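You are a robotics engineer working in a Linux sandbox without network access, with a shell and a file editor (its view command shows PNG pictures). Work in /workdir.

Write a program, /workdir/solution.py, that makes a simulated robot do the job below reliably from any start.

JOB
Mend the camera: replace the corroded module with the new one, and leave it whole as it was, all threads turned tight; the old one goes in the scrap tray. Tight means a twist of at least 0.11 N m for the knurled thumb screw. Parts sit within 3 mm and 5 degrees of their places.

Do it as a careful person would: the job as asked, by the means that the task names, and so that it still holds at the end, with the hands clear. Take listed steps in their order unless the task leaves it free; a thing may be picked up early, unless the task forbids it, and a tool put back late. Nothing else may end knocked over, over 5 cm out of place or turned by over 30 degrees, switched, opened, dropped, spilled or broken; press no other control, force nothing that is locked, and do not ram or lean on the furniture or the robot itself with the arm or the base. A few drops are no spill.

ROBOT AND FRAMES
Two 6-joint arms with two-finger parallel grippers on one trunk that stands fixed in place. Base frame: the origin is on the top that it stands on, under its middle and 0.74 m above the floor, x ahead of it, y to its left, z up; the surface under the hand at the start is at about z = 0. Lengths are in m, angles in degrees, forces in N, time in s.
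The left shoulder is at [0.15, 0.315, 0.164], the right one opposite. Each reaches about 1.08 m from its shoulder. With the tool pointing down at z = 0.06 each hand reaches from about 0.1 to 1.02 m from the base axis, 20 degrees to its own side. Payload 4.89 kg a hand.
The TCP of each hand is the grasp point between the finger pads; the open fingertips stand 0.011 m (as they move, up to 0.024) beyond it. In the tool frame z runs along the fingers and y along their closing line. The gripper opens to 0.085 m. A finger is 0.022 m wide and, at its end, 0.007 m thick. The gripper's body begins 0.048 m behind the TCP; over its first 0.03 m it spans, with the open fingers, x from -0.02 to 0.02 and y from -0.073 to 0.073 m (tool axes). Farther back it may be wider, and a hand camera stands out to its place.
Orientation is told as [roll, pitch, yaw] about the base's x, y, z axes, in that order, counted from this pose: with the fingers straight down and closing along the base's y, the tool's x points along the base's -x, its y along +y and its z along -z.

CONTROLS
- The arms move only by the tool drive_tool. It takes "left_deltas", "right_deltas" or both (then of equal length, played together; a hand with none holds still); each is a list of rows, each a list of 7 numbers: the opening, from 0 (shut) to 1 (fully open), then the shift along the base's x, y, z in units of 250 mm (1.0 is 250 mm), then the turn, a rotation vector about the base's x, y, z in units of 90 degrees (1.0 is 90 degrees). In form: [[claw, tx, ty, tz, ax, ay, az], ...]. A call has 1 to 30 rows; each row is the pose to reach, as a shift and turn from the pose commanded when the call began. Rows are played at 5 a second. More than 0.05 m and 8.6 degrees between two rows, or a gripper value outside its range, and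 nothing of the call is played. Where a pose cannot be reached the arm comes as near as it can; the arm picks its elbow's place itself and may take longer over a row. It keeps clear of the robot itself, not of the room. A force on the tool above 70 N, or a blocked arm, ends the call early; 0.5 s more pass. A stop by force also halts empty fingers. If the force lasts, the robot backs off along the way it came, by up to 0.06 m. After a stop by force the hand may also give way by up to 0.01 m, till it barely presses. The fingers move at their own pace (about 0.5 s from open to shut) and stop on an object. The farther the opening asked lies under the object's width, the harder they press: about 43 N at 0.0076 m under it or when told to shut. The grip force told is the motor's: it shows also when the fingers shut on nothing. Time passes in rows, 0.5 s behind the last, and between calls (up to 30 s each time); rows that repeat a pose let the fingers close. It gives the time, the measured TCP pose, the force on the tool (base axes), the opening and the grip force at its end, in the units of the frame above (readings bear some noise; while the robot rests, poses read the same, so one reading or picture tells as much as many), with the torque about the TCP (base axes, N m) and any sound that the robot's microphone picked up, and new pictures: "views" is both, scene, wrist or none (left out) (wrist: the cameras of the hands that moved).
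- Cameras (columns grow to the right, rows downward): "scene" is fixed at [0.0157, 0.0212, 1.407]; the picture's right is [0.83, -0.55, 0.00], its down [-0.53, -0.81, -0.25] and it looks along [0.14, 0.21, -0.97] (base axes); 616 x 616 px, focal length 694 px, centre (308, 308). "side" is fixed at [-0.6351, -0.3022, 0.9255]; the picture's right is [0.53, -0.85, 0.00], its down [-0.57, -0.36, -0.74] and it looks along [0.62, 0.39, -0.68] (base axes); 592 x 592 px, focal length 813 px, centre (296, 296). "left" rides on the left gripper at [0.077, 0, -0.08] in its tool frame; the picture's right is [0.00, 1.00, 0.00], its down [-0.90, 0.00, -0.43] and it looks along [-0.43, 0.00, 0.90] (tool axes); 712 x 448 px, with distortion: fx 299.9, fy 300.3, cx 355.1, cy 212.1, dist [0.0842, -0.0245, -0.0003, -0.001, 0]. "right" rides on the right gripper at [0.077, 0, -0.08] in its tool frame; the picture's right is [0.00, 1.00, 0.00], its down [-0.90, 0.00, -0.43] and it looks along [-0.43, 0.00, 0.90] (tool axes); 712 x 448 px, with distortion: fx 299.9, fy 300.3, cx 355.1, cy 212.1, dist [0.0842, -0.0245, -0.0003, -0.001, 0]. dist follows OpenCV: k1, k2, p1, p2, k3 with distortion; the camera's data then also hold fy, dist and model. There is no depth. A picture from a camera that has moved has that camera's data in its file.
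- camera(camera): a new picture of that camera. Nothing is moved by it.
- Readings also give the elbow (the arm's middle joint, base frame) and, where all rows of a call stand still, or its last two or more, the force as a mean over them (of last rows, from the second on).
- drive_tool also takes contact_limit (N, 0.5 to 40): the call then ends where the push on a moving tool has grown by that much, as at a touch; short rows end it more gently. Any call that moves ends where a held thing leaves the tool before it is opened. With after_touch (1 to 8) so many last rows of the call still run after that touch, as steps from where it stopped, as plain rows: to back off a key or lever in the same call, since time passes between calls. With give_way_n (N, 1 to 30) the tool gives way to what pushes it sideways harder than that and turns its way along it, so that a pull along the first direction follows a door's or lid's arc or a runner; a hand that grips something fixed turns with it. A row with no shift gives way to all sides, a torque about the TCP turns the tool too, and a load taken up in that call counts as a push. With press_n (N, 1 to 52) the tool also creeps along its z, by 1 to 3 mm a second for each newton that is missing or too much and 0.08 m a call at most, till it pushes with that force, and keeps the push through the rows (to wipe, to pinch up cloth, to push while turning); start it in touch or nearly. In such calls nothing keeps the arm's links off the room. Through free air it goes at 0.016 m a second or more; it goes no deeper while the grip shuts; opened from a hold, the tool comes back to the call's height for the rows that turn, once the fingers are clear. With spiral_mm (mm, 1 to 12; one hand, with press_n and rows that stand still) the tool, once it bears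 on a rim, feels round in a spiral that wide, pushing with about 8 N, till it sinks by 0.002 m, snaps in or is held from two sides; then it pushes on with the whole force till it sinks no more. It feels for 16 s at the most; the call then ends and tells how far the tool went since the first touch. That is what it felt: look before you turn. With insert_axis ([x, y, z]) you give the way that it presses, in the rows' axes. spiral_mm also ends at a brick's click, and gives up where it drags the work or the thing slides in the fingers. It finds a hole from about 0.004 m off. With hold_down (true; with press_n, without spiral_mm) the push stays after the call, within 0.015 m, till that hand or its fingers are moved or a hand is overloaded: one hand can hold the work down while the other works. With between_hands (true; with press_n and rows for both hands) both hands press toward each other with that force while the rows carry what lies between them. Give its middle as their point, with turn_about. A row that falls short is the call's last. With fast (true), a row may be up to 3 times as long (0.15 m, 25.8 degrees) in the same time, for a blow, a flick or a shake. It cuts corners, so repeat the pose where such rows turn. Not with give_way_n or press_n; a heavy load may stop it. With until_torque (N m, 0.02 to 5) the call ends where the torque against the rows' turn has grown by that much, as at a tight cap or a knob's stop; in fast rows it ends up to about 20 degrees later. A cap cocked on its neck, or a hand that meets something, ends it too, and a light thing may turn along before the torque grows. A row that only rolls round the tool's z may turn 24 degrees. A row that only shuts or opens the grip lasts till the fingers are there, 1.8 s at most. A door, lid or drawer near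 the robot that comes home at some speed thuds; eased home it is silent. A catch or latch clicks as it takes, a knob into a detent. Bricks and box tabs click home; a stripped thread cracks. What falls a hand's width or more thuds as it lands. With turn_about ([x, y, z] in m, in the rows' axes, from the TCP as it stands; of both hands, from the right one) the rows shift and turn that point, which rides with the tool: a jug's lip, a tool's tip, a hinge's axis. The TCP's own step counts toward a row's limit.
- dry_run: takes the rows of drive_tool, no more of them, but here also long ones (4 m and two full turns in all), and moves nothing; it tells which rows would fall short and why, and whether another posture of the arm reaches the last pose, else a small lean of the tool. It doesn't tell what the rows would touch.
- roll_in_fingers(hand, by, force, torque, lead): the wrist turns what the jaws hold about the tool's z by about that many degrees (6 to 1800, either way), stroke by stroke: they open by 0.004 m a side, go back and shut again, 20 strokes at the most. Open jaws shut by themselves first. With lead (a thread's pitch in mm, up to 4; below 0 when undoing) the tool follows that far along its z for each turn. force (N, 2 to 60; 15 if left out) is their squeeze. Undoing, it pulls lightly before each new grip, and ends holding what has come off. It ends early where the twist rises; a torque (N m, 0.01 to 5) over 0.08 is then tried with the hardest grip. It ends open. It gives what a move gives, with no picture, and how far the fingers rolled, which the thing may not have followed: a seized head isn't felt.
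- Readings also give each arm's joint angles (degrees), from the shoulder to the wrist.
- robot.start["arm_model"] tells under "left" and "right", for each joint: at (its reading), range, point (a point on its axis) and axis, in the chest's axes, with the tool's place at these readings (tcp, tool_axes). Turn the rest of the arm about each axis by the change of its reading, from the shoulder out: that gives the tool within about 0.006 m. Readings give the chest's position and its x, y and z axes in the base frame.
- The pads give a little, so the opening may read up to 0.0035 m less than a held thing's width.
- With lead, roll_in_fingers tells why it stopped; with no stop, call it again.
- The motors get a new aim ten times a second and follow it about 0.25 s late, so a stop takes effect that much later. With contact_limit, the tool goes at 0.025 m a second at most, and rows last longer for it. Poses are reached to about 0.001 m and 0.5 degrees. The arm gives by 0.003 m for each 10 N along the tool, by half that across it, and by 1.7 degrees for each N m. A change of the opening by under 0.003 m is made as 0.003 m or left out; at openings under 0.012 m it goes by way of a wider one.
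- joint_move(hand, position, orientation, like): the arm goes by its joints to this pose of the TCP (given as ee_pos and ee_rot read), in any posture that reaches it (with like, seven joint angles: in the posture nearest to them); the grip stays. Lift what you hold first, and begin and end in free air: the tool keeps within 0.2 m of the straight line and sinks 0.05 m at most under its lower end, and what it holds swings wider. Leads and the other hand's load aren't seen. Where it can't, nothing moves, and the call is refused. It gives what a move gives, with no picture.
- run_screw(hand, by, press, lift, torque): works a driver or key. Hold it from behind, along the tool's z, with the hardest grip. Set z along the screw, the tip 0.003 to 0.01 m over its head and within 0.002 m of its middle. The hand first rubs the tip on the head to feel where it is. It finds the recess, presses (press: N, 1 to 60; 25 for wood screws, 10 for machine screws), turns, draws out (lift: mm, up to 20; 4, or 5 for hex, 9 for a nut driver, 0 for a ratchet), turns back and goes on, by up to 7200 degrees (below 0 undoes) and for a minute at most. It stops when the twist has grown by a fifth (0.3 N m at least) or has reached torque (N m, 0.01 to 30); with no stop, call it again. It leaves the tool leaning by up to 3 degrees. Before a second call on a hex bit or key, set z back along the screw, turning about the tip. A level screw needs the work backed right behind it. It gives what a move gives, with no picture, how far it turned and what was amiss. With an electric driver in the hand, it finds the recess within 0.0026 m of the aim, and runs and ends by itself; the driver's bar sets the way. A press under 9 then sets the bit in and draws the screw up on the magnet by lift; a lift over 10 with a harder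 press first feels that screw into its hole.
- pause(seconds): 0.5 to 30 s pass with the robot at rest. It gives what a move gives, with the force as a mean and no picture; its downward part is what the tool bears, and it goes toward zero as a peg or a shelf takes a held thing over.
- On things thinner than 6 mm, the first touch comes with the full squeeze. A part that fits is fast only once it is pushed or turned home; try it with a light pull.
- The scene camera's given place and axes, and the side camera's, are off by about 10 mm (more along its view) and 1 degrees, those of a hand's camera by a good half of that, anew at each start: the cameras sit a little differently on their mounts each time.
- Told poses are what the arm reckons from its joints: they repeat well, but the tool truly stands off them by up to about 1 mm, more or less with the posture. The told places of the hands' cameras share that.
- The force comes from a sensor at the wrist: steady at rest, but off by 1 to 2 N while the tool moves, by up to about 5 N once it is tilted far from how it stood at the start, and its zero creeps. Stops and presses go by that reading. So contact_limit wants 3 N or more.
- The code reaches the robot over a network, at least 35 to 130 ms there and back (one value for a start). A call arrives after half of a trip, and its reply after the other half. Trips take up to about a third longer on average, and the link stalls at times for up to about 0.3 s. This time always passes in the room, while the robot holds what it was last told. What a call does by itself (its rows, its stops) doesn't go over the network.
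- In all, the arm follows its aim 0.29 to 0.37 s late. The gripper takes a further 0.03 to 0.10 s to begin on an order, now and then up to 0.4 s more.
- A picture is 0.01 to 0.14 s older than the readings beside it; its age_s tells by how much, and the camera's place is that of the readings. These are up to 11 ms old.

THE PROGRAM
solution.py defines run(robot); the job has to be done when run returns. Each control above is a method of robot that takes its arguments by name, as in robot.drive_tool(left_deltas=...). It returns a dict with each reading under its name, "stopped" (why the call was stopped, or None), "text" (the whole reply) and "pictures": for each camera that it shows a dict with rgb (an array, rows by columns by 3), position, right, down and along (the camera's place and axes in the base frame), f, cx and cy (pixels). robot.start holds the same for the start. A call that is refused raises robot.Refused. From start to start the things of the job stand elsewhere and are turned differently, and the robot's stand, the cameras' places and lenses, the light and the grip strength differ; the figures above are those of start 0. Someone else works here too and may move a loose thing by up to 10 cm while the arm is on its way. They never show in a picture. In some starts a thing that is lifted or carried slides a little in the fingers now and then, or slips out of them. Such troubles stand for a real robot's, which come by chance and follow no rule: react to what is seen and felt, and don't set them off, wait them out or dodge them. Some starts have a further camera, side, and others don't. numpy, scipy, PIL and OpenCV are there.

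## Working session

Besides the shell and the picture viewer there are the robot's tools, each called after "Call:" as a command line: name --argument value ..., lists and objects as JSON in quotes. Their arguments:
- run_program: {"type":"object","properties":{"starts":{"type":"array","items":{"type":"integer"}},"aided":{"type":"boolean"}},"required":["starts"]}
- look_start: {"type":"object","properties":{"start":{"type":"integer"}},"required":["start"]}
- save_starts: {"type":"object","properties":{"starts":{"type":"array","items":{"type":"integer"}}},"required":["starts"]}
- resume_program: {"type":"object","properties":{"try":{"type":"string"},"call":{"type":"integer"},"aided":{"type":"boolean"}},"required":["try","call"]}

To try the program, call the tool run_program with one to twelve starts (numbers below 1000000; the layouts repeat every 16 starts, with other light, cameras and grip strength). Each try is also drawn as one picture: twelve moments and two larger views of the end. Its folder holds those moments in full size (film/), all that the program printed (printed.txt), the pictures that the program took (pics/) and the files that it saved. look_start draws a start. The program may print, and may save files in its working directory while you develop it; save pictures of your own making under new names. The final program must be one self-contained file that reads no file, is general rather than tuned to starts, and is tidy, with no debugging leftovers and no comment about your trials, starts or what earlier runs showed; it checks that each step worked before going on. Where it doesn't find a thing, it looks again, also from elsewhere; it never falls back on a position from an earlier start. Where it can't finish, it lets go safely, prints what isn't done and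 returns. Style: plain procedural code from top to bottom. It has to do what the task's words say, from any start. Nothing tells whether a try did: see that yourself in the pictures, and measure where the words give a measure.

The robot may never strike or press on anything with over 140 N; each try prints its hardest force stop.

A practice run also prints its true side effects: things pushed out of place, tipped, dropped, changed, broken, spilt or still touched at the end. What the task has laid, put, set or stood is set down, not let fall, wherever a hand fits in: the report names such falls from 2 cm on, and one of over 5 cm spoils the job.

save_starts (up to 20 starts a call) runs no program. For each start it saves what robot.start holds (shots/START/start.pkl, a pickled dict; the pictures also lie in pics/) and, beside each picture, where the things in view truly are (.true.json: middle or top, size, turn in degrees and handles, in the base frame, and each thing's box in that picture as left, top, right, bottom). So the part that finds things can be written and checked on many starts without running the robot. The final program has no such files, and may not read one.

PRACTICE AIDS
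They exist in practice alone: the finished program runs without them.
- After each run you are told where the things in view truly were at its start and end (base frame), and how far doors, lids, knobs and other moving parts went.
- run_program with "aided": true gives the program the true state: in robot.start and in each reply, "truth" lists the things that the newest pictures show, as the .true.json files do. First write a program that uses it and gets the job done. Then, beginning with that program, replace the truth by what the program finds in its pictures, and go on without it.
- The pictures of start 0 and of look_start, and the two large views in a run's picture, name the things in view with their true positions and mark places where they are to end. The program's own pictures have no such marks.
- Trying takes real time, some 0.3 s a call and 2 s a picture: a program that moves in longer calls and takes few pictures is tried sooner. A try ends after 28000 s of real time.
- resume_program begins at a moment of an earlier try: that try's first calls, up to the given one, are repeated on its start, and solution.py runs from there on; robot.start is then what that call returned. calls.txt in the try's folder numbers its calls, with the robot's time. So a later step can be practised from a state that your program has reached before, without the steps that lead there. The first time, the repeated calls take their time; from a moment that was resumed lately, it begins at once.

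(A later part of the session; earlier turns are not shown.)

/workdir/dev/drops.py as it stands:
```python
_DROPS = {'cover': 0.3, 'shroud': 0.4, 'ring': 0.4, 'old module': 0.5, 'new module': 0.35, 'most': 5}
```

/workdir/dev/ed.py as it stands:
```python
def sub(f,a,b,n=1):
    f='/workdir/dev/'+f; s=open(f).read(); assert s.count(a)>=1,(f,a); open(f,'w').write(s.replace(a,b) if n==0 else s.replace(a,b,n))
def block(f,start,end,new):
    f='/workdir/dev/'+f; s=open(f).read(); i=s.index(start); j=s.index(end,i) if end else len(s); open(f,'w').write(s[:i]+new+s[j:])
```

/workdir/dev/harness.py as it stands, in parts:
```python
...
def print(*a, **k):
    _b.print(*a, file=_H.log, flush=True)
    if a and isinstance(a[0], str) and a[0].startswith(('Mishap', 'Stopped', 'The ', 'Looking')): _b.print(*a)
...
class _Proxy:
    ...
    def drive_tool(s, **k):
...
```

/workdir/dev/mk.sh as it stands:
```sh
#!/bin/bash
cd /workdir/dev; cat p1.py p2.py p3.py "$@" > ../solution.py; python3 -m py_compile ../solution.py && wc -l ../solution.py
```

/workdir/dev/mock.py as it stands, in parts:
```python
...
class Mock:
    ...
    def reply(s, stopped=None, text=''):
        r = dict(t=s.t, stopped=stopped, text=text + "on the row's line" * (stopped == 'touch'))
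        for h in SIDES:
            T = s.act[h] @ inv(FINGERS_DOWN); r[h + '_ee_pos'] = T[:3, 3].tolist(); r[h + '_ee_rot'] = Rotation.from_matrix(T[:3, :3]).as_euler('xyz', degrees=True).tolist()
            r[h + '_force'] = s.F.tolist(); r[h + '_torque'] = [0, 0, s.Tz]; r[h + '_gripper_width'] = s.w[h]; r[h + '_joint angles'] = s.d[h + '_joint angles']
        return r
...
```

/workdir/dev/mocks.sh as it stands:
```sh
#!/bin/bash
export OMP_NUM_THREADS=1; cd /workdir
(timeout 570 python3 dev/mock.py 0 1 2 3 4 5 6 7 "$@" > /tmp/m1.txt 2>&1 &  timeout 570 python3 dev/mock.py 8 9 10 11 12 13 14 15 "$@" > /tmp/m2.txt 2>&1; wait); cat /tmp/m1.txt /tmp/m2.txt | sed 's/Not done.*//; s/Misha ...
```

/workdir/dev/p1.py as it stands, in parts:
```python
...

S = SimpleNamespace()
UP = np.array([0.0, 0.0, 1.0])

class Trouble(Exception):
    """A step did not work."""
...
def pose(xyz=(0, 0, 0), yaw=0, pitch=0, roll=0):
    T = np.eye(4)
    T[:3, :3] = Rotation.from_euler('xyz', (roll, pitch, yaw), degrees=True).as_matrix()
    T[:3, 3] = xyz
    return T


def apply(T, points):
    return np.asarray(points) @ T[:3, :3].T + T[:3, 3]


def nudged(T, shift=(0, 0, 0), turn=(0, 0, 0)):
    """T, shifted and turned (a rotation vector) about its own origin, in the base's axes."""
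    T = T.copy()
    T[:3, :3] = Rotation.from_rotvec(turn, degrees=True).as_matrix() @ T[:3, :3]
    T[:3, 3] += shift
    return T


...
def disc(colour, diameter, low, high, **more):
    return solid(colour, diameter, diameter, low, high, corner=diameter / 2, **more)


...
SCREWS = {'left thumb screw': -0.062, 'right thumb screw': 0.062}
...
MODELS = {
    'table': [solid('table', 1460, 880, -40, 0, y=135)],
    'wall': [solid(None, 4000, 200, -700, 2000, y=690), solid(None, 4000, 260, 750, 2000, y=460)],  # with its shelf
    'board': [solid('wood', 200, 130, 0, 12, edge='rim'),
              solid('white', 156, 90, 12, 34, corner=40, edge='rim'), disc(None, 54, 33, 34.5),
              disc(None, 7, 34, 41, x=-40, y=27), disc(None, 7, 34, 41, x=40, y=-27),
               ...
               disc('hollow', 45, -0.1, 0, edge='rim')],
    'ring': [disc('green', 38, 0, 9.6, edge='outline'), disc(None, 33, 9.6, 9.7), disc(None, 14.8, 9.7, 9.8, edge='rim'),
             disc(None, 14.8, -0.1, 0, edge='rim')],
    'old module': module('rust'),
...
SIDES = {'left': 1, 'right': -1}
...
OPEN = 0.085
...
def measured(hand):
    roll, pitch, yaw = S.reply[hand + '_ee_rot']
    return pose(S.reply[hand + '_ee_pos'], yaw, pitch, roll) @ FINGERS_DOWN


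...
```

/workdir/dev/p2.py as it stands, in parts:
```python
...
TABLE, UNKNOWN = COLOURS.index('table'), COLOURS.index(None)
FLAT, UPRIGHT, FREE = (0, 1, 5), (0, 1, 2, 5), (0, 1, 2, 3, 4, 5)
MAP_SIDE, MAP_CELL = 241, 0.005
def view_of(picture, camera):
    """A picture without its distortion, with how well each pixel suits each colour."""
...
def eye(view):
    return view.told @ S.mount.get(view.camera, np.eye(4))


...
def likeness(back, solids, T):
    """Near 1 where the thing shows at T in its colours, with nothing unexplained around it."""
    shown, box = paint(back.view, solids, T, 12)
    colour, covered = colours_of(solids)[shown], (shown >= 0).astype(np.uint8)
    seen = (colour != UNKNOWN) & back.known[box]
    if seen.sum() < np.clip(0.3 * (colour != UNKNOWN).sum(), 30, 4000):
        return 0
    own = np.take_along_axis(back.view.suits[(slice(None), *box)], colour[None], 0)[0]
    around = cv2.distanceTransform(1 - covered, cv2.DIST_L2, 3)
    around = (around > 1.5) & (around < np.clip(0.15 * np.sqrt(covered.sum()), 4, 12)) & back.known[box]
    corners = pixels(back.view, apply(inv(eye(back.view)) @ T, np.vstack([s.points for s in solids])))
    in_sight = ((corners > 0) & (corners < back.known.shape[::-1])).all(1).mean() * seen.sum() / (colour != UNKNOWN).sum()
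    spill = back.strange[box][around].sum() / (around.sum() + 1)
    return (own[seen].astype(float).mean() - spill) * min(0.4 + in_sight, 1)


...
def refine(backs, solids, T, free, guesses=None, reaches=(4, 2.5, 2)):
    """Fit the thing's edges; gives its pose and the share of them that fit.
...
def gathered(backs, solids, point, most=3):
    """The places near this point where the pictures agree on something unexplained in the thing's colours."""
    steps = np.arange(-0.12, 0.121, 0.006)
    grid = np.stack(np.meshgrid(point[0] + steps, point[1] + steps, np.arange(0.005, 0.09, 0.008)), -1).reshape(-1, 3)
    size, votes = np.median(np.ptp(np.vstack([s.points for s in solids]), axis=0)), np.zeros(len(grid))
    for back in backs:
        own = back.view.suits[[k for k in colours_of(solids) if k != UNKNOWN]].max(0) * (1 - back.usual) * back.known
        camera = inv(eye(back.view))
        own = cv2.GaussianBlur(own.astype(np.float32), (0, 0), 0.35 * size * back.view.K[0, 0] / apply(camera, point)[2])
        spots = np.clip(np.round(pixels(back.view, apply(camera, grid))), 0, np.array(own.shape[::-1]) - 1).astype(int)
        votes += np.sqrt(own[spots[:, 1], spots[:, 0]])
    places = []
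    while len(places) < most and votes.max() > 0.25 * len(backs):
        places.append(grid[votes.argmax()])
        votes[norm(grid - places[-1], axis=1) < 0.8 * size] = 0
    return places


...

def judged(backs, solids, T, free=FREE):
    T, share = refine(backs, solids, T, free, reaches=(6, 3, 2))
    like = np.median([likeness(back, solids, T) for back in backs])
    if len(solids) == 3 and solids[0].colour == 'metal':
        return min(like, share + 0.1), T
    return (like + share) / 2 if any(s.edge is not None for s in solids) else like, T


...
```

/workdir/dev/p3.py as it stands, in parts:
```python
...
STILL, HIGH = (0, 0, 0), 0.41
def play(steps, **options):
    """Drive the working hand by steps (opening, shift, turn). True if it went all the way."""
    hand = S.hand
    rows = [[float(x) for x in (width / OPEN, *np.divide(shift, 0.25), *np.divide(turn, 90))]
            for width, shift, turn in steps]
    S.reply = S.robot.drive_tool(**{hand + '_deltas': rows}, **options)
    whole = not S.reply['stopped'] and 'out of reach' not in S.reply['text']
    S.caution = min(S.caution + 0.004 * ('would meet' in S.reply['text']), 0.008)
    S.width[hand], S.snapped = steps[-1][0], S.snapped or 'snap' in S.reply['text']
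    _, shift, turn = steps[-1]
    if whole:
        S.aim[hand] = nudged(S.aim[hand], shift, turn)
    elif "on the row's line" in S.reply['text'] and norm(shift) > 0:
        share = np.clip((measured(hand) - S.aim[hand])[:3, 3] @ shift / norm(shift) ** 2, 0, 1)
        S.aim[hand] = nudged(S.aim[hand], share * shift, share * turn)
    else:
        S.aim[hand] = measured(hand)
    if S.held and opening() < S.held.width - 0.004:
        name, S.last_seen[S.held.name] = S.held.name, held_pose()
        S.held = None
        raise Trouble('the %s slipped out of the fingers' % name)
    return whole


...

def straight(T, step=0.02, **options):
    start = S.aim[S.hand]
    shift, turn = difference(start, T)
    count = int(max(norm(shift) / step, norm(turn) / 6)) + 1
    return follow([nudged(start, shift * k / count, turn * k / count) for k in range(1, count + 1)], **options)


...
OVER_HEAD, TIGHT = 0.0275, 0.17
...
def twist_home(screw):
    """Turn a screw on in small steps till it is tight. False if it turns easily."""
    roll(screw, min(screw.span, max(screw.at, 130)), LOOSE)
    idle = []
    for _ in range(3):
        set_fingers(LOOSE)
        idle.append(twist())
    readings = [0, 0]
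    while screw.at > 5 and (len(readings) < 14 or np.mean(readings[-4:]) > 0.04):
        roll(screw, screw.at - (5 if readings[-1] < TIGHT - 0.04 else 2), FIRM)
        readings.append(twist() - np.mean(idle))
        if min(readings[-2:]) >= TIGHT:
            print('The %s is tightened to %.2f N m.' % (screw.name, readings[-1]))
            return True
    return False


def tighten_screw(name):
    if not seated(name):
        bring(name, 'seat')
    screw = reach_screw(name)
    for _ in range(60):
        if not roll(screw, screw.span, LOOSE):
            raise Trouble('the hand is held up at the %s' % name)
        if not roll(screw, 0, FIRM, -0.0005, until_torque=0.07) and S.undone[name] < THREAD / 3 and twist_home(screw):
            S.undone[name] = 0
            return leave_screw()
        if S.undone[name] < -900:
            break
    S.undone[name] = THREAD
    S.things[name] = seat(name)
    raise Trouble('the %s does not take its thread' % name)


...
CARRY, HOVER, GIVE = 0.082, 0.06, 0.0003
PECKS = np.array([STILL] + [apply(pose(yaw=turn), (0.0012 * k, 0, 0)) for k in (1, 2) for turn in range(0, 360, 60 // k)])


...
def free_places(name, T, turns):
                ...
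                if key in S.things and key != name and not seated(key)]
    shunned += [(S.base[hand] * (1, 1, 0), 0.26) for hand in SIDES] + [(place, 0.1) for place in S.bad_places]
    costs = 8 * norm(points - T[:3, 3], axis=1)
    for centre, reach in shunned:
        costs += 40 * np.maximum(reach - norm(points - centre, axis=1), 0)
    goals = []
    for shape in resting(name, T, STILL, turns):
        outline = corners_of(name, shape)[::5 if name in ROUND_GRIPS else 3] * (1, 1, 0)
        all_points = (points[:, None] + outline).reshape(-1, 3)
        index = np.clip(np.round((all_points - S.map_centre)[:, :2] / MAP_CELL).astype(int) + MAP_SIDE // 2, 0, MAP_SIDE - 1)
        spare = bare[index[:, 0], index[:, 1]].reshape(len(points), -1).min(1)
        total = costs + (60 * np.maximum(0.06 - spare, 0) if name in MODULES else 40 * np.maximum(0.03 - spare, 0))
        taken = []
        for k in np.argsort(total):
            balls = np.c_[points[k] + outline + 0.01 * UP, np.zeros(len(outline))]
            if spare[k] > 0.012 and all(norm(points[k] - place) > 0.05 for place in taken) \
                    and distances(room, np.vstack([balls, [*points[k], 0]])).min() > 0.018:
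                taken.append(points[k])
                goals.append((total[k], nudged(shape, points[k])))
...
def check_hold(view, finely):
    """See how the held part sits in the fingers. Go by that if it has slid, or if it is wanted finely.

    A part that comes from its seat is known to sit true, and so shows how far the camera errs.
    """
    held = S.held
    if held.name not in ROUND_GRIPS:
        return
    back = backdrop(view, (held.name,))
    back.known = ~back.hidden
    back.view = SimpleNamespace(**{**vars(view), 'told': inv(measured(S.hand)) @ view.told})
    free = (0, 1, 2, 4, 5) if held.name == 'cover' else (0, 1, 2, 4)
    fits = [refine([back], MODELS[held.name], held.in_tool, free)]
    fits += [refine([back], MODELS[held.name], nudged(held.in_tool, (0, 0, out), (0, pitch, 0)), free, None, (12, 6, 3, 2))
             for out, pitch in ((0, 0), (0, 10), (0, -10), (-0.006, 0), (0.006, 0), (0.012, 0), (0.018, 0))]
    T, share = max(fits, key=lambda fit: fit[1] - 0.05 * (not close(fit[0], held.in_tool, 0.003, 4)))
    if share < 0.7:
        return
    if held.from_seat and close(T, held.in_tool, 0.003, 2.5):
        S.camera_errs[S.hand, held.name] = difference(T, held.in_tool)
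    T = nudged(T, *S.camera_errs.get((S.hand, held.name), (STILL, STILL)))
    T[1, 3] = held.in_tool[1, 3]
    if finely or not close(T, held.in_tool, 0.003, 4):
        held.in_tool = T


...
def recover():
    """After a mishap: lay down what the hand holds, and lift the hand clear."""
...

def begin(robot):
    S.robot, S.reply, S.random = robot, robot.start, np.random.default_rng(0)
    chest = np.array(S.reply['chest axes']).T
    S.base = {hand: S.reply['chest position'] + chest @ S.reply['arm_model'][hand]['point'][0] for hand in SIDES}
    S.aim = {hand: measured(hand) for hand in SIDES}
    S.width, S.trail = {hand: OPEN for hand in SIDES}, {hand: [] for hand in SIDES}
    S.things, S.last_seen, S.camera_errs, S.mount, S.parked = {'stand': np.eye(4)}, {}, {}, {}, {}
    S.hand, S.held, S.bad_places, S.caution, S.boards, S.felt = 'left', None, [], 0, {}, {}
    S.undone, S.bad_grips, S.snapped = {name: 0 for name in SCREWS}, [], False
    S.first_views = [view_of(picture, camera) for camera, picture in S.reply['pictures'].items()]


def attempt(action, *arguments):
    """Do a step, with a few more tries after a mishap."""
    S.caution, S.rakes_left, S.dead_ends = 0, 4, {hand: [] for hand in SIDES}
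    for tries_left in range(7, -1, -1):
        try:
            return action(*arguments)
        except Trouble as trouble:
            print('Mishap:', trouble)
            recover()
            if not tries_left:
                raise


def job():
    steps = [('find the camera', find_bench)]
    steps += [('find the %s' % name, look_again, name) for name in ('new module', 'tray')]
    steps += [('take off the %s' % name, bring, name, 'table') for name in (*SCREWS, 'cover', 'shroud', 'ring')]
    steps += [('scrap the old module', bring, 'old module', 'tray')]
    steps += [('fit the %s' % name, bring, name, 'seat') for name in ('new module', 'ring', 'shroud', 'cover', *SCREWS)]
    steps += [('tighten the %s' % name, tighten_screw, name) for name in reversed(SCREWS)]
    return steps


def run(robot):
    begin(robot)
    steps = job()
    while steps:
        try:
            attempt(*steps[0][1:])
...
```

```bash
cd /workdir; grep -h "FIT old module" runs/043_*/log.txt | cut -c1-60; cat > /tmp/e.py <<'E'
exec(open('/workdir/dev/ed.py').read())
sub('p1.py',"""    'ring': [disc('green', 38, 0, 9.6, edge='outline'), disc(None, 33, 9.6, 9.7), disc(None, 14.8, 9.7, 9.8, edge='rim'),
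             disc(None, 14.8, -0.1, 0, edge='rim')],""","""    'ring': [disc('green', 38, 0, 9.6, edge='outline'), disc(None, 33, 9.6, 9.7),
             disc(None, 14.8, 9.7, 9.8, edge='rim'), disc(None, 14.8, -0.1, 0, edge='rim')],""")
sub('p1.py',"S = SimpleNamespace()\n","S = SimpleNamespace()  # all that is known of the robot and the bench; see begin\n")
sub('p2.py',"""    seen = (colour != UNKNOWN) & back.known[box]
    if seen.sum() < np.clip(0.3 * (colour != UNKNOWN).sum(), 30, 4000):""","""    seen, whole = (colour != UNKNOWN) & back.known[box], (colour != UNKNOWN).sum()
    if seen.sum() < np.clip(0.3 * whole, 30, 4000):""")
sub('p2.py',"* seen.sum() / (colour != UNKNOWN).sum()","* seen.sum() / whole")
sub('p2.py',"""        own = cv2.GaussianBlur(own.astype(np.float32), (0, 0), 0.35 * size * back.view.K[0, 0] / apply(camera, point)[2])
""","""        blur = 0.35 * size * back.view.K[0, 0] / apply(camera, point)[2]
        own = cv2.GaussianBlur(own.astype(np.float32), (0, 0), blur)
""")
sub('p2.py',"""def judged(backs, solids, T, free=FREE):
""",'''def judged(backs, solids, T, free=FREE):
    """How surely the thing is near T, and its pose. Bare metal has to fit both by its colour and by its edges."""
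''')
sub('p2.py',"if len(solids) == 3 and solids[0].colour == 'metal':","if solids[0].colour == 'metal':")
sub('p3.py',"PECKS = np.array([STILL] + [apply(pose(yaw=turn), (0.0012 * k, 0, 0)) for k in (1, 2) for turn in range(0, 360, 60 // k)])",
"""PECKS = np.array([STILL] + [apply(pose(yaw=turn), (0.0012 * k, 0, 0))
                            for k in (1, 2) for turn in range(0, 360, 60 // k)])""")
sub('p3.py',"""        all_points = (points[:, None] + outline).reshape(-1, 3)
        index = np.clip(np.round((all_points - S.map_centre)[:, :2] / MAP_CELL).astype(int) + MAP_SIDE // 2, 0, MAP_SIDE - 1)
""","""        on_map = (points[:, None] + outline - S.map_centre).reshape(-1, 3) / MAP_CELL + MAP_SIDE // 2
        index = np.clip(np.round(on_map).astype(int), 0, MAP_SIDE - 1)
""")
sub('p3.py',"""    fits += [refine([back], MODELS[held.name], nudged(held.in_tool, (0, 0, out), (0, pitch, 0)), free, None, (12, 6, 3, 2))
             for out, pitch in ((0, 0), (0, 10), (0, -10), (-0.006, 0), (0.006, 0), (0.012, 0), (0.018, 0))]
""","""    for out, pitch in ((0, 0), (0, 10), (0, -10), (-0.006, 0), (0.006, 0), (0.012, 0), (0.018, 0)):
        slid = nudged(held.in_tool, (0, 0, out), (0, pitch, 0))
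        fits.append(refine([back], MODELS[held.name], slid, free, reaches=(12, 6, 3, 2)))
""")
sub('p3.py',"""        if min(readings[-2:]) >= TIGHT:
            print('The %s is tightened to %.2f N m.' % (screw.name, readings[-1]))
""","""        if min(readings[-2:]) >= TIGHT or np.mean(readings[-8:]) >= TIGHT - 0.035 and len(readings) > 10:
            print('The %s is tightened to %.2f N m.' % (screw.name, np.sort(readings)[-2]))
""")
sub('p3.py',"""def tighten_screw(name):
""",'''def tighten_screw(name):
    """Run a thumb screw down its thread, stroke by stroke, and twist it tight."""
''')
sub('p3.py',"""def straight(T, step=0.02, **options):
""",'''def straight(T, step=0.02, **options):
    """Drive to T in a straight line, by at most this step a row. True if it got there."""
''')
sub('p3.py',"""    S.reply = S.robot.drive_tool(**{hand + '_deltas': rows}, **options)
""","""    try:
        S.reply = S.robot.drive_tool(**{hand + '_deltas': rows}, **options)
    except S.robot.Refused as refusal:
        raise Trouble('a move was refused (%s)' % refusal)
""")
block('p3.py','def begin(robot):',None,'''def begin(robot):
    S.robot, S.reply, S.random = robot, robot.start, np.random.default_rng(0)

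    # The arms: where they stand, what they were last told, where they have been and where they wait.
    chest = np.array(S.reply['chest axes']).T
    S.base = {hand: S.reply['chest position'] + chest @ S.reply['arm_model'][hand]['point'][0] for hand in SIDES}
    S.aim, S.width = {hand: measured(hand) for hand in SIDES}, {hand: OPEN for hand in SIDES}
    S.trail, S.parked = {hand: [] for hand in SIDES}, {}
    S.hand, S.held = 'left', None

    # The things: where they are or were last, and by how many degrees each screw is undone.
    S.things, S.last_seen, S.undone = {'stand': np.eye(4)}, {}, {name: 0 for name in SCREWS}

    # What each hand has found out about its camera, and where it saw and felt the board.
    S.mount, S.camera_errs, S.boards, S.felt = {}, {}, {}, {}

    # What has gone wrong, and whether a plug has been heard to snap in.
    S.bad_places, S.bad_grips, S.snapped = [], [], False
    S.first_views = [view_of(picture, camera) for camera, picture in S.reply['pictures'].items()]


def attempt(action, *arguments):
    """Do a step, with a few more tries after a mishap."""
    S.caution, S.rakes_left, S.dead_ends = 0, 4, {hand: [] for hand in SIDES}
    for _ in range(8):
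        try:
            return action(*arguments)
        except (Trouble, ValueError, cv2.error) as trouble:
            print('Mishap:', trouble)
            recover()
    raise Trouble('a step keeps failing')


def job():
    """The steps, each as its name, a function and that function's arguments."""
    steps = [('find the camera', find_bench)]
    steps += [('find the %s' % name, look_again, name) for name in ('new module', 'tray')]
    steps += [('take off the %s' % name, bring, name, 'table') for name in (*SCREWS, 'cover', 'shroud', 'ring')]
    steps += [('scrap the old module', bring, 'old module', 'tray')]
    steps += [('fit the %s' % name, bring, name, 'seat') for name in ('new module', 'ring', 'shroud', 'cover', *SCREWS)]
    steps += [('tighten the %s' % name, tighten_screw, name) for name in reversed(SCREWS)]
    steps += [('see that the old module is still in the tray', bring, 'old module', 'tray')]
    return steps


def run(robot):
    begin(robot)
    steps = job()
    while steps:
        try:
            attempt(*steps[0][1:])
        except Trouble as trouble:
            print('Stopped: %s. Not done: %s.' % (trouble, '; '.join(step[0] for step in steps)))
            return
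        print('Done:', steps.pop(0)[0])
    print('The camera is mended.')
''')
E
python3 /tmp/e.py; awk 'length>120{print FILENAME":"FNR": "$0}' dev/p1.py dev/p2.py dev/p3.py; W=230 dev/mocks.sh
```

```text
  FIT old module like 0.73 [ 462.9 -394.    25. ] z([0. 0. 1
  FIT old module like 0.71 [ 507.6 -404.7   25. ] z([0. 0. 1
  FIT old module like 0.77 [ 568.8 -440.5   25. ] z([0. 0. 1
  FIT old module like 0.76 [ 466.3 -323.7   25. ] z([0. 0. 1
  FIT old module like 0.61 [128.8  80.8  25. ] z([0. 0. 1.])
  FIT old module like 0.72 [ 403.  -341.3   25. ] z([0. 0. 1
  FIT old module like 0.66 [182.2 -17.1  21. ] z([-0. -0.  1
  FIT old module like 0.77 [181.9 -16.9  21. ] z([-0. -0.  1
  FIT old module like 0.79 [  60.9 -106.7   25. ] z([-0. -0.
  FIT old module like 0.77 [130.5  79.3  25. ] z([0. 0. 1.])
  FIT old module like 0.79 [ 516.4 -373.    25. ] z([0. 0. 1
  FIT old module like 0.70 [205.7 -18.6  25. ] z([0. 0. 1.])
  FIT old module like 0.81 [220.8 -15.5  25. ] z([0. 0. 1.])
  FIT old module like 0.79 [ 463.6 -324.    25. ] z([0. 0. 1
0 OK t=814 calls=418 looks=56 cpu=27 lef:l45 rig:l45 old:l45 new:l65 new:l7 lef:l45 rig:l45 {'hit board': (226, (-0.007))}
1 OK t=799 calls=407 looks=57 cpu=26 lef:r45 rig:r45 new:r90 new:r45 new:r7 lef:r45 rig:r45 {'hit board': (229, (-0.007))}
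2 OK t=1042 calls=508 looks=74 cpu=40 lef:l45 rig:l45 rin:l45 new:l55 new:l7 rin:r20 lef:l55 lef:l45 rig:l45 {'hit board': (265, (-0.007))}
3 OK t=813 calls=410 looks=57 cpu=26 lef:r45 rig:r45 new:r90e new:r45 new:r7 lef:r55 rig:r45 {'hit board': (230, (-0.007))}
4 OK t=807 calls=406 looks=59 cpu=29 lef:r45 rig:r45 new:r60 new:r7 lef:r45 rig:r45 {'hit board': (213, (-0.007))}
5 OK t=797 calls=406 looks=53 cpu=25 lef:r45 rig:r45 new:r45 new:r7 lef:r45 rig:r45 {'hit board': (222, (-0.007))}
6 OK t=827 calls=422 looks=56 cpu=26 lef:r45 rig:r45 new:r45 new:r7 lef:r45 rig:r45 {'hit board': (228, (-0.007))}
7 OK t=790 calls=395 looks=56 cpu=26 lef:r45 rig:r45 new:r60 new:r7 lef:r45 rig:r45 {'hit board': (212, (-0.007))}
8 OK t=813 calls=421 looks=60 cpu=31 lef:r45 rig:r45 new:r90e new:r45 new:r7 lef:r45 rig:r45 {'hit board': (234, (-0.007))}
9 OK t=791 calls=396 looks=53 cpu=23 lef:r45 rig:r45 new:r55 new:r7 lef:r45 rig:r45 {'hit board': (218, (-0.007))}
10 OK t=848 calls=437 looks=63 cpu=30 lef:r45 lef:r45 rig:r45 new:r90e new:r60 new:r7 lef:r45 rig:r45 {'force': 74, 'hit board': (253, (-0.007))} M:the right arm was held up on its way
11 OK t=819 calls=419 looks=60 cpu=29 lef:l45 rig:l45 new:l90 new:l45 new:l7 lef:l45 rig:l45 {'hit board': (232, (-0.007))}
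12 OK t=760 calls=390 looks=53 cpu=24 lef:l45 rig:l45 new:l60 new:l7 lef:l45 rig:l45 {'hit board': (211, (-0.007))}
13 OK t=801 calls=402 looks=57 cpu=29 lef:l45 rig:l55 new:l55 new:l7 lef:l45 rig:l55 {'hit board': (225, (-0.007))}
14 OK t=858 calls=437 looks=59 cpu=27 lef:r45 rig:r45 rig:r45 new:r60 new:r7 lef:r45 rig:r45 rig:r45 {'force': 317, 'hit board': (233, (-0.007))} M:the right arm was held up on its way M:the right arm was held up on its way
15 OK t=940 calls=484 looks=56 cpu=36 lef:r45 rig:r45 new:r45 lef:r45 rig:r45 {'hit board': (267, (-0.007))}
```

```bash
cd /workdir; echo "_DROPS = {'cover': 0.25, 'shroud': 0.3, 'ring': 0.3, 'old module': 0.4, 'new module': 0.3, 'left thumb screw': 0.25, 'right thumb screw': 0.25, 'most': 4}" > dev/drops.py; dev/mk.sh harness.py drops.py
```

```text
1975 ../solution.py
```

Call:
run_program --starts '[113,114,115,116,117,119,121,122,123,124,126,127]' --aided true

```text
start 113: the program ran to its end; ended at 1121 s after 497 calls; force stops 0; side effects: none; picture: runs/046_start113/film.png
truly, at the start (base frame, m): infrared lamp ring middle [0.225, -0.27, 0.053], turned -45.0 degrees; lens shroud middle [0.225, -0.27, 0.046], turned -45.0 degrees; dome cover middle [0.225, -0.27, 0.062], turned -45.0 degrees; new module middle [0.35, -0.369, 0.015], turned 146.0 degrees; knurled thumb screw middle [0.181, -0.226, 0.043], turned -45.0 degrees; knurled thumb screw middle [0.269, -0.314, 0.043], turned -45.0 degrees; corroded module middle [0.225, -0.27, 0.045], turned -45.0 degrees; scrap top [0.53, -0.409, 0.004], turned -83.0 degrees; leaflet middle [0.457, -0.058, 0.133], turned -44.0 degrees; scrap tray middle [0.53, -0.409, 0.013], turned -83.0 degrees
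truly, at the end (base frame, m): infrared lamp ring middle [0.225, -0.27, 0.053], turned -35.0 degrees; lens shroud middle [0.225, -0.27, 0.046], turned -45.0 degrees; dome cover middle [0.225, -0.27, 0.062], turned -45.0 degrees; new module middle [0.225, -0.27, 0.045], turned 135.0 degrees; knurled thumb screw middle [0.181, -0.226, 0.043], turned 70.0 degrees; knurled thumb screw middle [0.269, -0.314, 0.043], turned 89.0 degrees; corroded module middle [0.531, -0.408, 0.025], turned -15.0 degrees; scrap top [0.53, -0.409, 0.004], turned -83.0 degrees; scrap tray middle [0.53, -0.409, 0.013], turned -83.0 degrees; leaflet middle [0.457, -0.058, 0.133], turned -44.0 degrees
  DROP ring go
Mishap: the ring slipped out of the fingers
  DROP shroud lift
Mishap: the shroud slipped out of the fingers
The right thumb screw is tightened to 0.20 N m.
The left thumb screw is tightened to 0.18 N m.
The camera is mended.

start 114: the program ran to its end; ended at 1740 s after 826 calls; force stops 0; side effects: none; picture: runs/046_start114/film.png
truly, at the start (base frame, m): infrared lamp ring middle [0.118, 0.2, 0.053], turned -90.0 degrees; lens shroud middle [0.118, 0.2, 0.046], turned -90.0 degrees; dome cover middle [0.118, 0.2, 0.062], turned -90.0 degrees; new module middle [-0.049, 0.156, 0.015], turned -163.0 degrees; knurled thumb screw middle [0.118, 0.262, 0.043], turned -90.0 degrees; knurled thumb screw middle [0.118, 0.138, 0.043], turned -90.0 degrees; corroded module middle [0.118, 0.2, 0.045], turned -90.0 degrees; scrap top [0.221, -0.018, 0.004], turned -16.0 degrees; leaflet middle [0.353, 0.314, 0.133], turned -70.0 degrees
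truly, at the end (base frame, m): infrared lamp ring middle [0.118, 0.199, 0.053], turned -91.0 degrees; lens shroud middle [0.119, 0.199, 0.046], turned -102.0 degrees; dome cover middle [0.118, 0.2, 0.062], turned -90.0 degrees; new module middle [0.118, 0.199, 0.045], turned -91.0 degrees; knurled thumb screw middle [0.118, 0.262, 0.043], turned -5.0 degrees; knurled thumb screw middle [0.118, 0.138, 0.043], turned 86.0 degrees; corroded module middle [0.221, -0.018, 0.025], turned -90.0 degrees; scrap top [0.221, -0.018, 0.004], turned -16.0 degrees; scrap tray middle [0.221, -0.018, 0.013], turned -16.0 degrees; leaflet middle [0.353, 0.314, 0.133], turned -70.0 degrees
  DROP right thumb screw lower
Mishap: the right thumb screw slipped out of the fingers
  DROP ring lift
Mishap: the ring slipped out of the fingers
  DROP new module lower
Mishap: the new module slipped out of the fingers
Mishap: the cover does not go into its place
  DROP cover lift
Mishap: the cover slipped out of the fingers
Mishap: the right thumb screw could not be brought to the seat
Mishap: the fingers missed the right thumb screw
The right thumb screw is tightened to 0.17 N m.
The left thumb screw is tightened to 0.17 N m.
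The camera is mended.

start 115: the program ran to its end; ended at 1580 s after 688 calls; force stops 0; side effects: none; picture: runs/046_start115/film.png
truly, at the start (base frame, m): infrared lamp ring middle [0.225, -0.27, 0.053], turned -45.0 degrees; lens shroud middle [0.225, -0.27, 0.046], turned -45.0 degrees; dome cover middle [0.225, -0.27, 0.062], turned -45.0 degrees; new module middle [0.185, -0.408, 0.015], turned -97.0 degrees; knurled thumb screw middle [0.181, -0.226, 0.043], turned -45.0 degrees; knurled thumb screw middle [0.269, -0.314, 0.043], turned -45.0 degrees; corroded module middle [0.225, -0.27, 0.045], turned -45.0 degrees; scrap top [0.517, -0.373, 0.004], turned -78.0 degrees; leaflet middle [0.327, -0.007, 0.133], turned -49.0 degrees
truly, at the end (base frame, m): infrared lamp ring middle [0.225, -0.271, 0.053], turned -45.0 degrees; lens shroud middle [0.225, -0.27, 0.046], turned -57.0 degrees; dome cover middle [0.225, -0.27, 0.062], turned -45.0 degrees; new module middle [0.225, -0.27, 0.045], turned -45.0 degrees; knurled thumb screw middle [0.181, -0.226, 0.043], turned -38.0 degrees; knurled thumb screw middle [0.269, -0.314, 0.043], turned 86.0 degrees; corroded module middle [0.518, -0.372, 0.025], turned -15.0 degrees; scrap top [0.518, -0.373, 0.004], turned -78.0 degrees; scrap tray middle [0.518, -0.373, 0.013], turned -78.0 degrees; leaflet middle [0.327, -0.007, 0.133], turned -49.0 degrees
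  DROP cover go
Mishap: the cover slipped out of the fingers
Mishap: the cover slipped out of the fingers
  DROP shroud go
Mishap: the shroud slipped out of the fingers
Mishap: the fingers missed the left thumb screw
  DROP left thumb screw go
Mishap: the left thumb screw slipped out of the fingers
The right thumb screw is tightened to 0.23 N m.
The left thumb screw is tightened to 0.19 N m.
The camera is mended.

start 116: the program ran to its end; ended at 989 s after 436 calls; force stops 0; side effects: none; picture: runs/046_start116/film.png
truly, at the start (base frame, m): infrared lamp ring middle [0.225, -0.27, 0.053], turned -45.0 degrees; lens shroud middle [0.225, -0.27, 0.046], turned -45.0 degrees; dome cover middle [0.225, -0.27, 0.062], turned -45.0 degrees; new module middle [0.356, -0.221, 0.015], turned 115.0 degrees; knurled thumb screw middle [0.181, -0.226, 0.043], turned -45.0 degrees; knurled thumb screw middle [0.269, -0.314, 0.043], turned -45.0 degrees; corroded module middle [0.225, -0.27, 0.045], turned -45.0 degrees; scrap top [0.462, -0.394, 0.004], turned -26.0 degrees; leaflet middle [0.469, -0.037, 0.133], turned -50.0 degrees
truly, at the end (base frame, m): infrared lamp ring middle [0.225, -0.27, 0.053], turned -54.0 degrees; lens shroud middle [0.225, -0.27, 0.046], turned -44.0 degrees; dome cover middle [0.225, -0.27, 0.062], turned -45.0 degrees; new module middle [0.225, -0.27, 0.045], turned -45.0 degrees; knurled thumb screw middle [0.181, -0.226, 0.043], turned 72.0 degrees; knurled thumb screw middle [0.269, -0.314, 0.043], turned 95.0 degrees; corroded module middle [0.462, -0.395, 0.025], turned -105.0 degrees; scrap top [0.462, -0.394, 0.004], turned -26.0 degrees; scrap tray middle [0.462, -0.394, 0.013], turned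 -26.0 degrees; leaflet middle [0.469, -0.037, 0.133], turned -50.0 degrees
  DROP ring go
Mishap: the ring slipped out of the fingers
  DROP new module lift
Mishap: the new module slipped out of the fingers
The right thumb screw is tightened to 0.20 N m.
The left thumb screw is tightened to 0.17 N m.
The camera is mended.

start 117: the program ran to its end; ended at 1170 s after 545 calls; force stops 0; side effects: none; picture: runs/046_start117/film.png
truly, at the start (base frame, m): infrared lamp ring middle [0.26, -0.306, 0.053], turned -45.0 degrees; lens shroud middle [0.26, -0.306, 0.046], turned -45.0 degrees; dome cover middle [0.26, -0.306, 0.062], turned -45.0 degrees; new module middle [0.151, -0.5, 0.015], turned -62.0 degrees; knurled thumb screw middle [0.216, -0.262, 0.043], turned -45.0 degrees; knurled thumb screw middle [0.304, -0.349, 0.043], turned -45.0 degrees; corroded module middle [0.26, -0.306, 0.045], turned -45.0 degrees; scrap top [0.506, -0.405, 0.004], turned -111.0 degrees; leaflet middle [0.468, -0.042, 0.133], turned -44.0 degrees
truly, at the end (base frame, m): infrared lamp ring middle [0.26, -0.306, 0.053], turned -45.0 degrees; lens shroud middle [0.26, -0.306, 0.046], turned -58.0 degrees; dome cover middle [0.26, -0.305, 0.062], turned -45.0 degrees; new module middle [0.26, -0.306, 0.045], turned -45.0 degrees; knurled thumb screw middle [0.216, -0.262, 0.043], turned 113.0 degrees; knurled thumb screw middle [0.304, -0.349, 0.043], turned 0.0 degrees; corroded module middle [0.507, -0.407, 0.025], turned -15.0 degrees; scrap top [0.506, -0.405, 0.004], turned -111.0 degrees; scrap tray middle [0.506, -0.405, 0.013], turned -111.0 degrees; leaflet middle [0.468, -0.042, 0.133], turned -44.0 degrees
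  DROP left thumb screw lift
Mishap: the left thumb screw slipped out of the fingers
Mishap: the right thumb screw slipped out of the fingers
  DROP right thumb screw lift
Mishap: the right thumb screw slipped out of the fingers
  DROP new module lift
Mishap: the new module slipped out of the fingers
  DROP shroud lower
Mishap: the shroud slipped out of the fingers
The right thumb screw is tightened to 0.21 N m.
The left thumb screw is tightened to 0.18 N m.
The camera is mended.

start 119: the program ran to its end; ended at 2761 s after 984 calls; force stops 0; side effects: none; picture: runs/046_start119/film.png
truly, at the start (base frame, m): infrared lamp ring middle [0.225, -0.27, 0.053], turned -45.0 degrees; lens shroud middle [0.225, -0.27, 0.046], turned -45.0 degrees; dome cover middle [0.225, -0.27, 0.062], turned -45.0 degrees; new module middle [0.175, -0.393, 0.015], turned -48.0 degrees; knurled thumb screw middle [0.181, -0.226, 0.043], turned -45.0 degrees; knurled thumb screw middle [0.269, -0.314, 0.043], turned -45.0 degrees; corroded module middle [0.225, -0.27, 0.045], turned -45.0 degrees; scrap top [0.449, -0.314, 0.004], turned -51.0 degrees; leaflet middle [0.518, -0.085, 0.133], turned -48.0 degrees; scrap tray middle [0.449, -0.314, 0.013], turned -51.0 degrees
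truly, at the end (base frame, m): infrared lamp ring middle [0.102, -0.077, 0.005], turned -45.0 degrees; lens shroud middle [0.358, -0.108, 0.018], turned -46.0 degrees; dome cover middle [0.221, -0.077, 0.028], turned 0.0 degrees; new module middle [0.175, -0.393, 0.015], turned -48.0 degrees; knurled thumb screw middle [0.26, -0.157, 0.008], turned -75.0 degrees; knurled thumb screw middle [0.362, -0.177, 0.008], turned 45.0 degrees; corroded module middle [0.449, -0.314, 0.025], turned -15.0 degrees; scrap top [0.45, -0.314, 0.004], turned -51.0 degrees; scrap tray middle [0.45, -0.314, 0.013], turned -51.0 degrees; leaflet middle [0.518, -0.085, 0.133], turned -48.0 degrees
Mishap: the new module could not be brought to the seat
Mishap: the new module could not be brought to the seat
Mishap: the new module could not be brought to the seat
Mishap: the new module could not be brought to the seat
Mishap: the new module could not be brought to the seat
Mishap: the new module could not be brought to the seat
Mishap: the new module could not be brought to the seat
Mishap: the new module could not be brought to the seat
Stopped: a step keeps failing. Not done: fit the new module; fit the ring; fit the shroud; fit the cover; fit the left thumb screw; fit the right thumb screw; tighten the right thumb screw; tighten the left thumb screw; see that the old module is still in the tray.

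start 121: the program ran to its end; ended at 1114 s after 499 calls; force stops 0; side effects: none; picture: runs/046_start121/film.png
truly, at the start (base frame, m): infrared lamp ring middle [0.225, -0.27, 0.053], turned -45.0 degrees; lens shroud middle [0.225, -0.27, 0.046], turned -45.0 degrees; dome cover middle [0.225, -0.27, 0.062], turned -45.0 degrees; new module middle [0.331, -0.218, 0.015], turned -75.0 degrees; knurled thumb screw middle [0.181, -0.226, 0.043], turned -45.0 degrees; knurled thumb screw middle [0.269, -0.314, 0.043], turned -45.0 degrees; corroded module middle [0.225, -0.27, 0.045], turned -45.0 degrees; scrap top [0.462, -0.384, 0.004], turned 38.0 degrees; leaflet middle [0.398, -0.024, 0.133], turned -49.0 degrees; scrap tray middle [0.462, -0.384, 0.013], turned 38.0 degrees
truly, at the end (base frame, m): infrared lamp ring middle [0.225, -0.27, 0.053], turned -44.0 degrees; lens shroud middle [0.224, -0.27, 0.046], turned -87.0 degrees; dome cover middle [0.225, -0.27, 0.062], turned -45.0 degrees; new module middle [0.225, -0.27, 0.045], turned -46.0 degrees; knurled thumb screw middle [0.181, -0.226, 0.043], turned 134.0 degrees; knurled thumb screw middle [0.269, -0.314, 0.043], turned 96.0 degrees; corroded module middle [0.462, -0.384, 0.025], turned -46.0 degrees; scrap top [0.462, -0.384, 0.004], turned 38.0 degrees; scrap tray middle [0.462, -0.384, 0.013], turned 38.0 degrees; leaflet middle [0.398, -0.024, 0.133], turned -49.0 degrees
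  DROP shroud go
Mishap: the shroud slipped out of the fingers
  DROP old module lift
Mishap: the old module slipped out of the fingers
  DROP new module go
Mishap: the new module slipped out of the fingers
The right thumb screw is tightened to 0.17 N m.
The left thumb screw is tightened to 0.18 N m.
The camera is mended.

start 122: the program ran to its end; ended at 1022 s after 448 calls; force stops 0; side effects: none; picture: runs/046_start122/film.png
truly, at the start (base frame, m): infrared lamp ring middle [0.225, -0.27, 0.053], turned -45.0 degrees; lens shroud middle [0.225, -0.27, 0.046], turned -45.0 degrees; dome cover middle [0.225, -0.27, 0.062], turned -45.0 degrees; new module middle [0.233, -0.421, 0.015], turned 122.0 degrees; knurled thumb screw middle [0.181, -0.226, 0.043], turned -45.0 degrees; knurled thumb screw middle [0.269, -0.314, 0.043], turned -45.0 degrees; corroded module middle [0.225, -0.27, 0.045], turned -45.0 degrees; scrap top [0.445, -0.367, 0.004], turned -24.0 degrees; leaflet middle [0.315, 0.007, 0.133], turned -54.0 degrees; scrap tray middle [0.445, -0.367, 0.013], turned -24.0 degrees
truly, at the end (base frame, m): infrared lamp ring middle [0.224, -0.271, 0.053], turned -45.0 degrees; lens shroud middle [0.225, -0.27, 0.046], turned -44.0 degrees; dome cover middle [0.225, -0.27, 0.062], turned -45.0 degrees; new module middle [0.225, -0.271, 0.045], turned -44.0 degrees; knurled thumb screw middle [0.181, -0.226, 0.043], turned 100.0 degrees; knurled thumb screw middle [0.269, -0.314, 0.043], turned 96.0 degrees; corroded module middle [0.446, -0.368, 0.025], turned -45.0 degrees; scrap top [0.445, -0.367, 0.004], turned -24.0 degrees; scrap tray middle [0.445, -0.367, 0.013], turned -24.0 degrees; leaflet middle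 [0.315, 0.007, 0.133], turned -54.0 degrees
  DROP new module lower
Mishap: the new module slipped out of the fingers
  DROP right thumb screw lower
Mishap: the right thumb screw slipped out of the fingers
The right thumb screw is tightened to 0.18 N m.
The left thumb screw is tightened to 0.19 N m.
The camera is mended.

start 123: the program ran to its end; ended at 1088 s after 488 calls; force stops 0; side effects: none; picture: runs/046_start123/film.png
truly, at the start (base frame, m): infrared lamp ring middle [0.225, 0.27, 0.053], turned -135.0 degrees; lens shroud middle [0.225, 0.27, 0.046], turned -135.0 degrees; dome cover middle [0.225, 0.27, 0.062], turned -135.0 degrees; new module middle [0.102, 0.094, 0.015], turned 134.0 degrees; knurled thumb screw middle [0.269, 0.314, 0.043], turned -135.0 degrees; knurled thumb screw middle [0.181, 0.226, 0.043], turned -135.0 degrees; corroded module middle [0.225, 0.27, 0.045], turned -135.0 degrees; scrap top [0.182, -0.032, 0.004], turned -156.0 degrees; leaflet middle [0.524, 0.203, 0.133], turned -118.0 degrees; scrap tray middle [0.182, -0.032, 0.013], turned -156.0 degrees
truly, at the end (base frame, m): infrared lamp ring middle [0.225, 0.271, 0.053], turned -134.0 degrees; lens shroud middle [0.224, 0.27, 0.046], turned -134.0 degrees; dome cover middle [0.224, 0.27, 0.062], turned -135.0 degrees; new module middle [0.225, 0.27, 0.045], turned 45.0 degrees; knurled thumb screw middle [0.269, 0.314, 0.043], turned -30.0 degrees; knurled thumb screw middle [0.181, 0.226, 0.043], turned 2.0 degrees; corroded module middle [0.182, -0.033, 0.025], turned 135.0 degrees; scrap top [0.182, -0.032, 0.004], turned -156.0 degrees; scrap tray middle [0.182, -0.032, 0.013], turned -156.0 degrees; leaflet middle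 [0.524, 0.203, 0.133], turned -118.0 degrees
  DROP ring lower
Mishap: the ring slipped out of the fingers
  DROP new module go
Mishap: the new module slipped out of the fingers
  DROP cover lower
Mishap: the cover slipped out of the fingers
The right thumb screw is tightened to 0.20 N m.
The left thumb screw is tightened to 0.17 N m.
The camera is mended.

start 124: the program ran to its end; ended at 1217 s after 567 calls; force stops 0; side effects: none; picture: runs/046_start124/film.png
truly, at the start (base frame, m): infrared lamp ring middle [0.225, 0.27, 0.053], turned -135.0 degrees; lens shroud middle [0.225, 0.27, 0.046], turned -135.0 degrees; dome cover middle [0.225, 0.27, 0.062], turned -135.0 degrees; new module middle [0.224, 0.431, 0.015], turned 75.0 degrees; knurled thumb screw middle [0.269, 0.314, 0.043], turned -135.0 degrees; knurled thumb screw middle [0.181, 0.226, 0.043], turned -135.0 degrees; corroded module middle [0.225, 0.27, 0.045], turned -135.0 degrees; scrap top [0.142, 0.04, 0.004], turned -36.0 degrees; leaflet middle [0.536, 0.087, 0.133], turned -129.0 degrees; scrap tray middle [0.142, 0.04, 0.013], turned -36.0 degrees
truly, at the end (base frame, m): infrared lamp ring middle [0.225, 0.27, 0.053], turned -135.0 degrees; lens shroud middle [0.225, 0.27, 0.046], turned -135.0 degrees; dome cover middle [0.225, 0.27, 0.062], turned -135.0 degrees; new module middle [0.225, 0.27, 0.045], turned 45.0 degrees; knurled thumb screw middle [0.269, 0.314, 0.043], turned 56.0 degrees; knurled thumb screw middle [0.181, 0.226, 0.043], turned 48.0 degrees; corroded module middle [0.141, 0.039, 0.019], turned 130.0 degrees; scrap top [0.142, 0.04, 0.004], turned -36.0 degrees; scrap tray middle [0.142, 0.04, 0.013], turned -36.0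 degrees; leaflet middle [0.536, 0.087, 0.133], turned -129.0 degrees
  DROP right thumb screw go
Mishap: the right thumb screw slipped out of the fingers
  DROP old module go
Mishap: the old module slipped out of the fingers
The right thumb screw is tightened to 0.17 N m.
The left thumb screw is tightened to 0.19 N m.
The camera is mended.

start 126: the program ran to its end; ended at 1062 s after 494 calls; force stops 0; side effects: none; picture: runs/046_start126/film.png
truly, at the start (base frame, m): infrared lamp ring middle [0.19, -0.235, 0.053], turned -45.0 degrees; lens shroud middle [0.19, -0.235, 0.046], turned -45.0 degrees; dome cover middle [0.19, -0.235, 0.062], turned -45.0 degrees; new module middle [0.259, -0.35, 0.017], turned 115.0 degrees; knurled thumb screw middle [0.146, -0.191, 0.043], turned -45.0 degrees; knurled thumb screw middle [0.233, -0.279, 0.043], turned -45.0 degrees; corroded module middle [0.19, -0.235, 0.045], turned -45.0 degrees; scrap top [0.401, -0.342, 0.004], turned -44.0 degrees; leaflet middle [0.405, 0.018, 0.133], turned -51.0 degrees; scrap tray middle [0.401, -0.342, 0.013], turned -44.0 degrees
truly, at the end (base frame, m): infrared lamp ring middle [0.19, -0.235, 0.053], turned -43.0 degrees; lens shroud middle [0.19, -0.235, 0.046], turned -42.0 degrees; dome cover middle [0.19, -0.235, 0.062], turned -45.0 degrees; new module middle [0.19, -0.235, 0.045], turned -45.0 degrees; knurled thumb screw middle [0.146, -0.191, 0.043], turned 68.0 degrees; knurled thumb screw middle [0.233, -0.279, 0.043], turned 84.0 degrees; corroded module middle [0.4, -0.342, 0.025], turned -45.0 degrees; scrap top [0.401, -0.342, 0.004], turned -44.0 degrees; scrap tray middle [0.401, -0.342, 0.013], turned -44.0 degrees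; leaflet middle [0.405, 0.018, 0.133], turned -51.0 degrees
  DROP left thumb screw lift
Mishap: the left thumb screw slipped out of the fingers
  DROP ring lower
Mishap: the ring slipped out of the fingers
  DROP shroud lower
Mishap: the shroud slipped out of the fingers
The right thumb screw is tightened to 0.18 N m.
The left thumb screw is tightened to 0.17 N m.
The camera is mended.

start 127: the program ran to its end; ended at 1241 s after 576 calls; force stops 0; side effects: none; picture: runs/046_start127/film.png
truly, at the start (base frame, m): infrared lamp ring middle [0.032, -0.15, 0.053], turned 90.0 degrees; lens shroud middle [0.032, -0.15, 0.046], turned 90.0 degrees; dome cover middle [0.032, -0.15, 0.062], turned 90.0 degrees; new module middle [-0.063, 0.101, 0.015], turned 125.0 degrees; knurled thumb screw middle [0.032, -0.212, 0.043], turned 90.0 degrees; knurled thumb screw middle [0.032, -0.088, 0.043], turned 90.0 degrees; corroded module middle [0.032, -0.15, 0.045], turned 90.0 degrees; scrap top [0.206, -0.02, 0.004], turned 63.0 degrees; scrap tray middle [0.206, -0.02, 0.013], turned 63.0 degrees
truly, at the end (base frame, m): infrared lamp ring middle [0.033, -0.149, 0.053], turned 66.0 degrees; lens shroud middle [0.032, -0.15, 0.046], turned 88.0 degrees; dome cover middle [0.032, -0.15, 0.062], turned 90.0 degrees; new module middle [0.032, -0.15, 0.045], turned -90.0 degrees; knurled thumb screw middle [0.032, -0.212, 0.043], turned -174.0 degrees; knurled thumb screw middle [0.032, -0.088, 0.043], turned -65.0 degrees; corroded module middle [0.206, -0.02, 0.025], turned 60.0 degrees; scrap top [0.207, -0.02, 0.004], turned 63.0 degrees; scrap tray middle [0.207, -0.02, 0.013], turned 63.0 degrees
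  DROP ring lower
Mishap: the ring slipped out of the fingers
  DROP shroud lift
Mishap: the shroud slipped out of the fingers
  DROP cover lower
Mishap: the cover slipped out of the fingers
The right thumb screw is tightened to 0.18 N m.
The left thumb screw is tightened to 0.18 N m.
The camera is mended.
```

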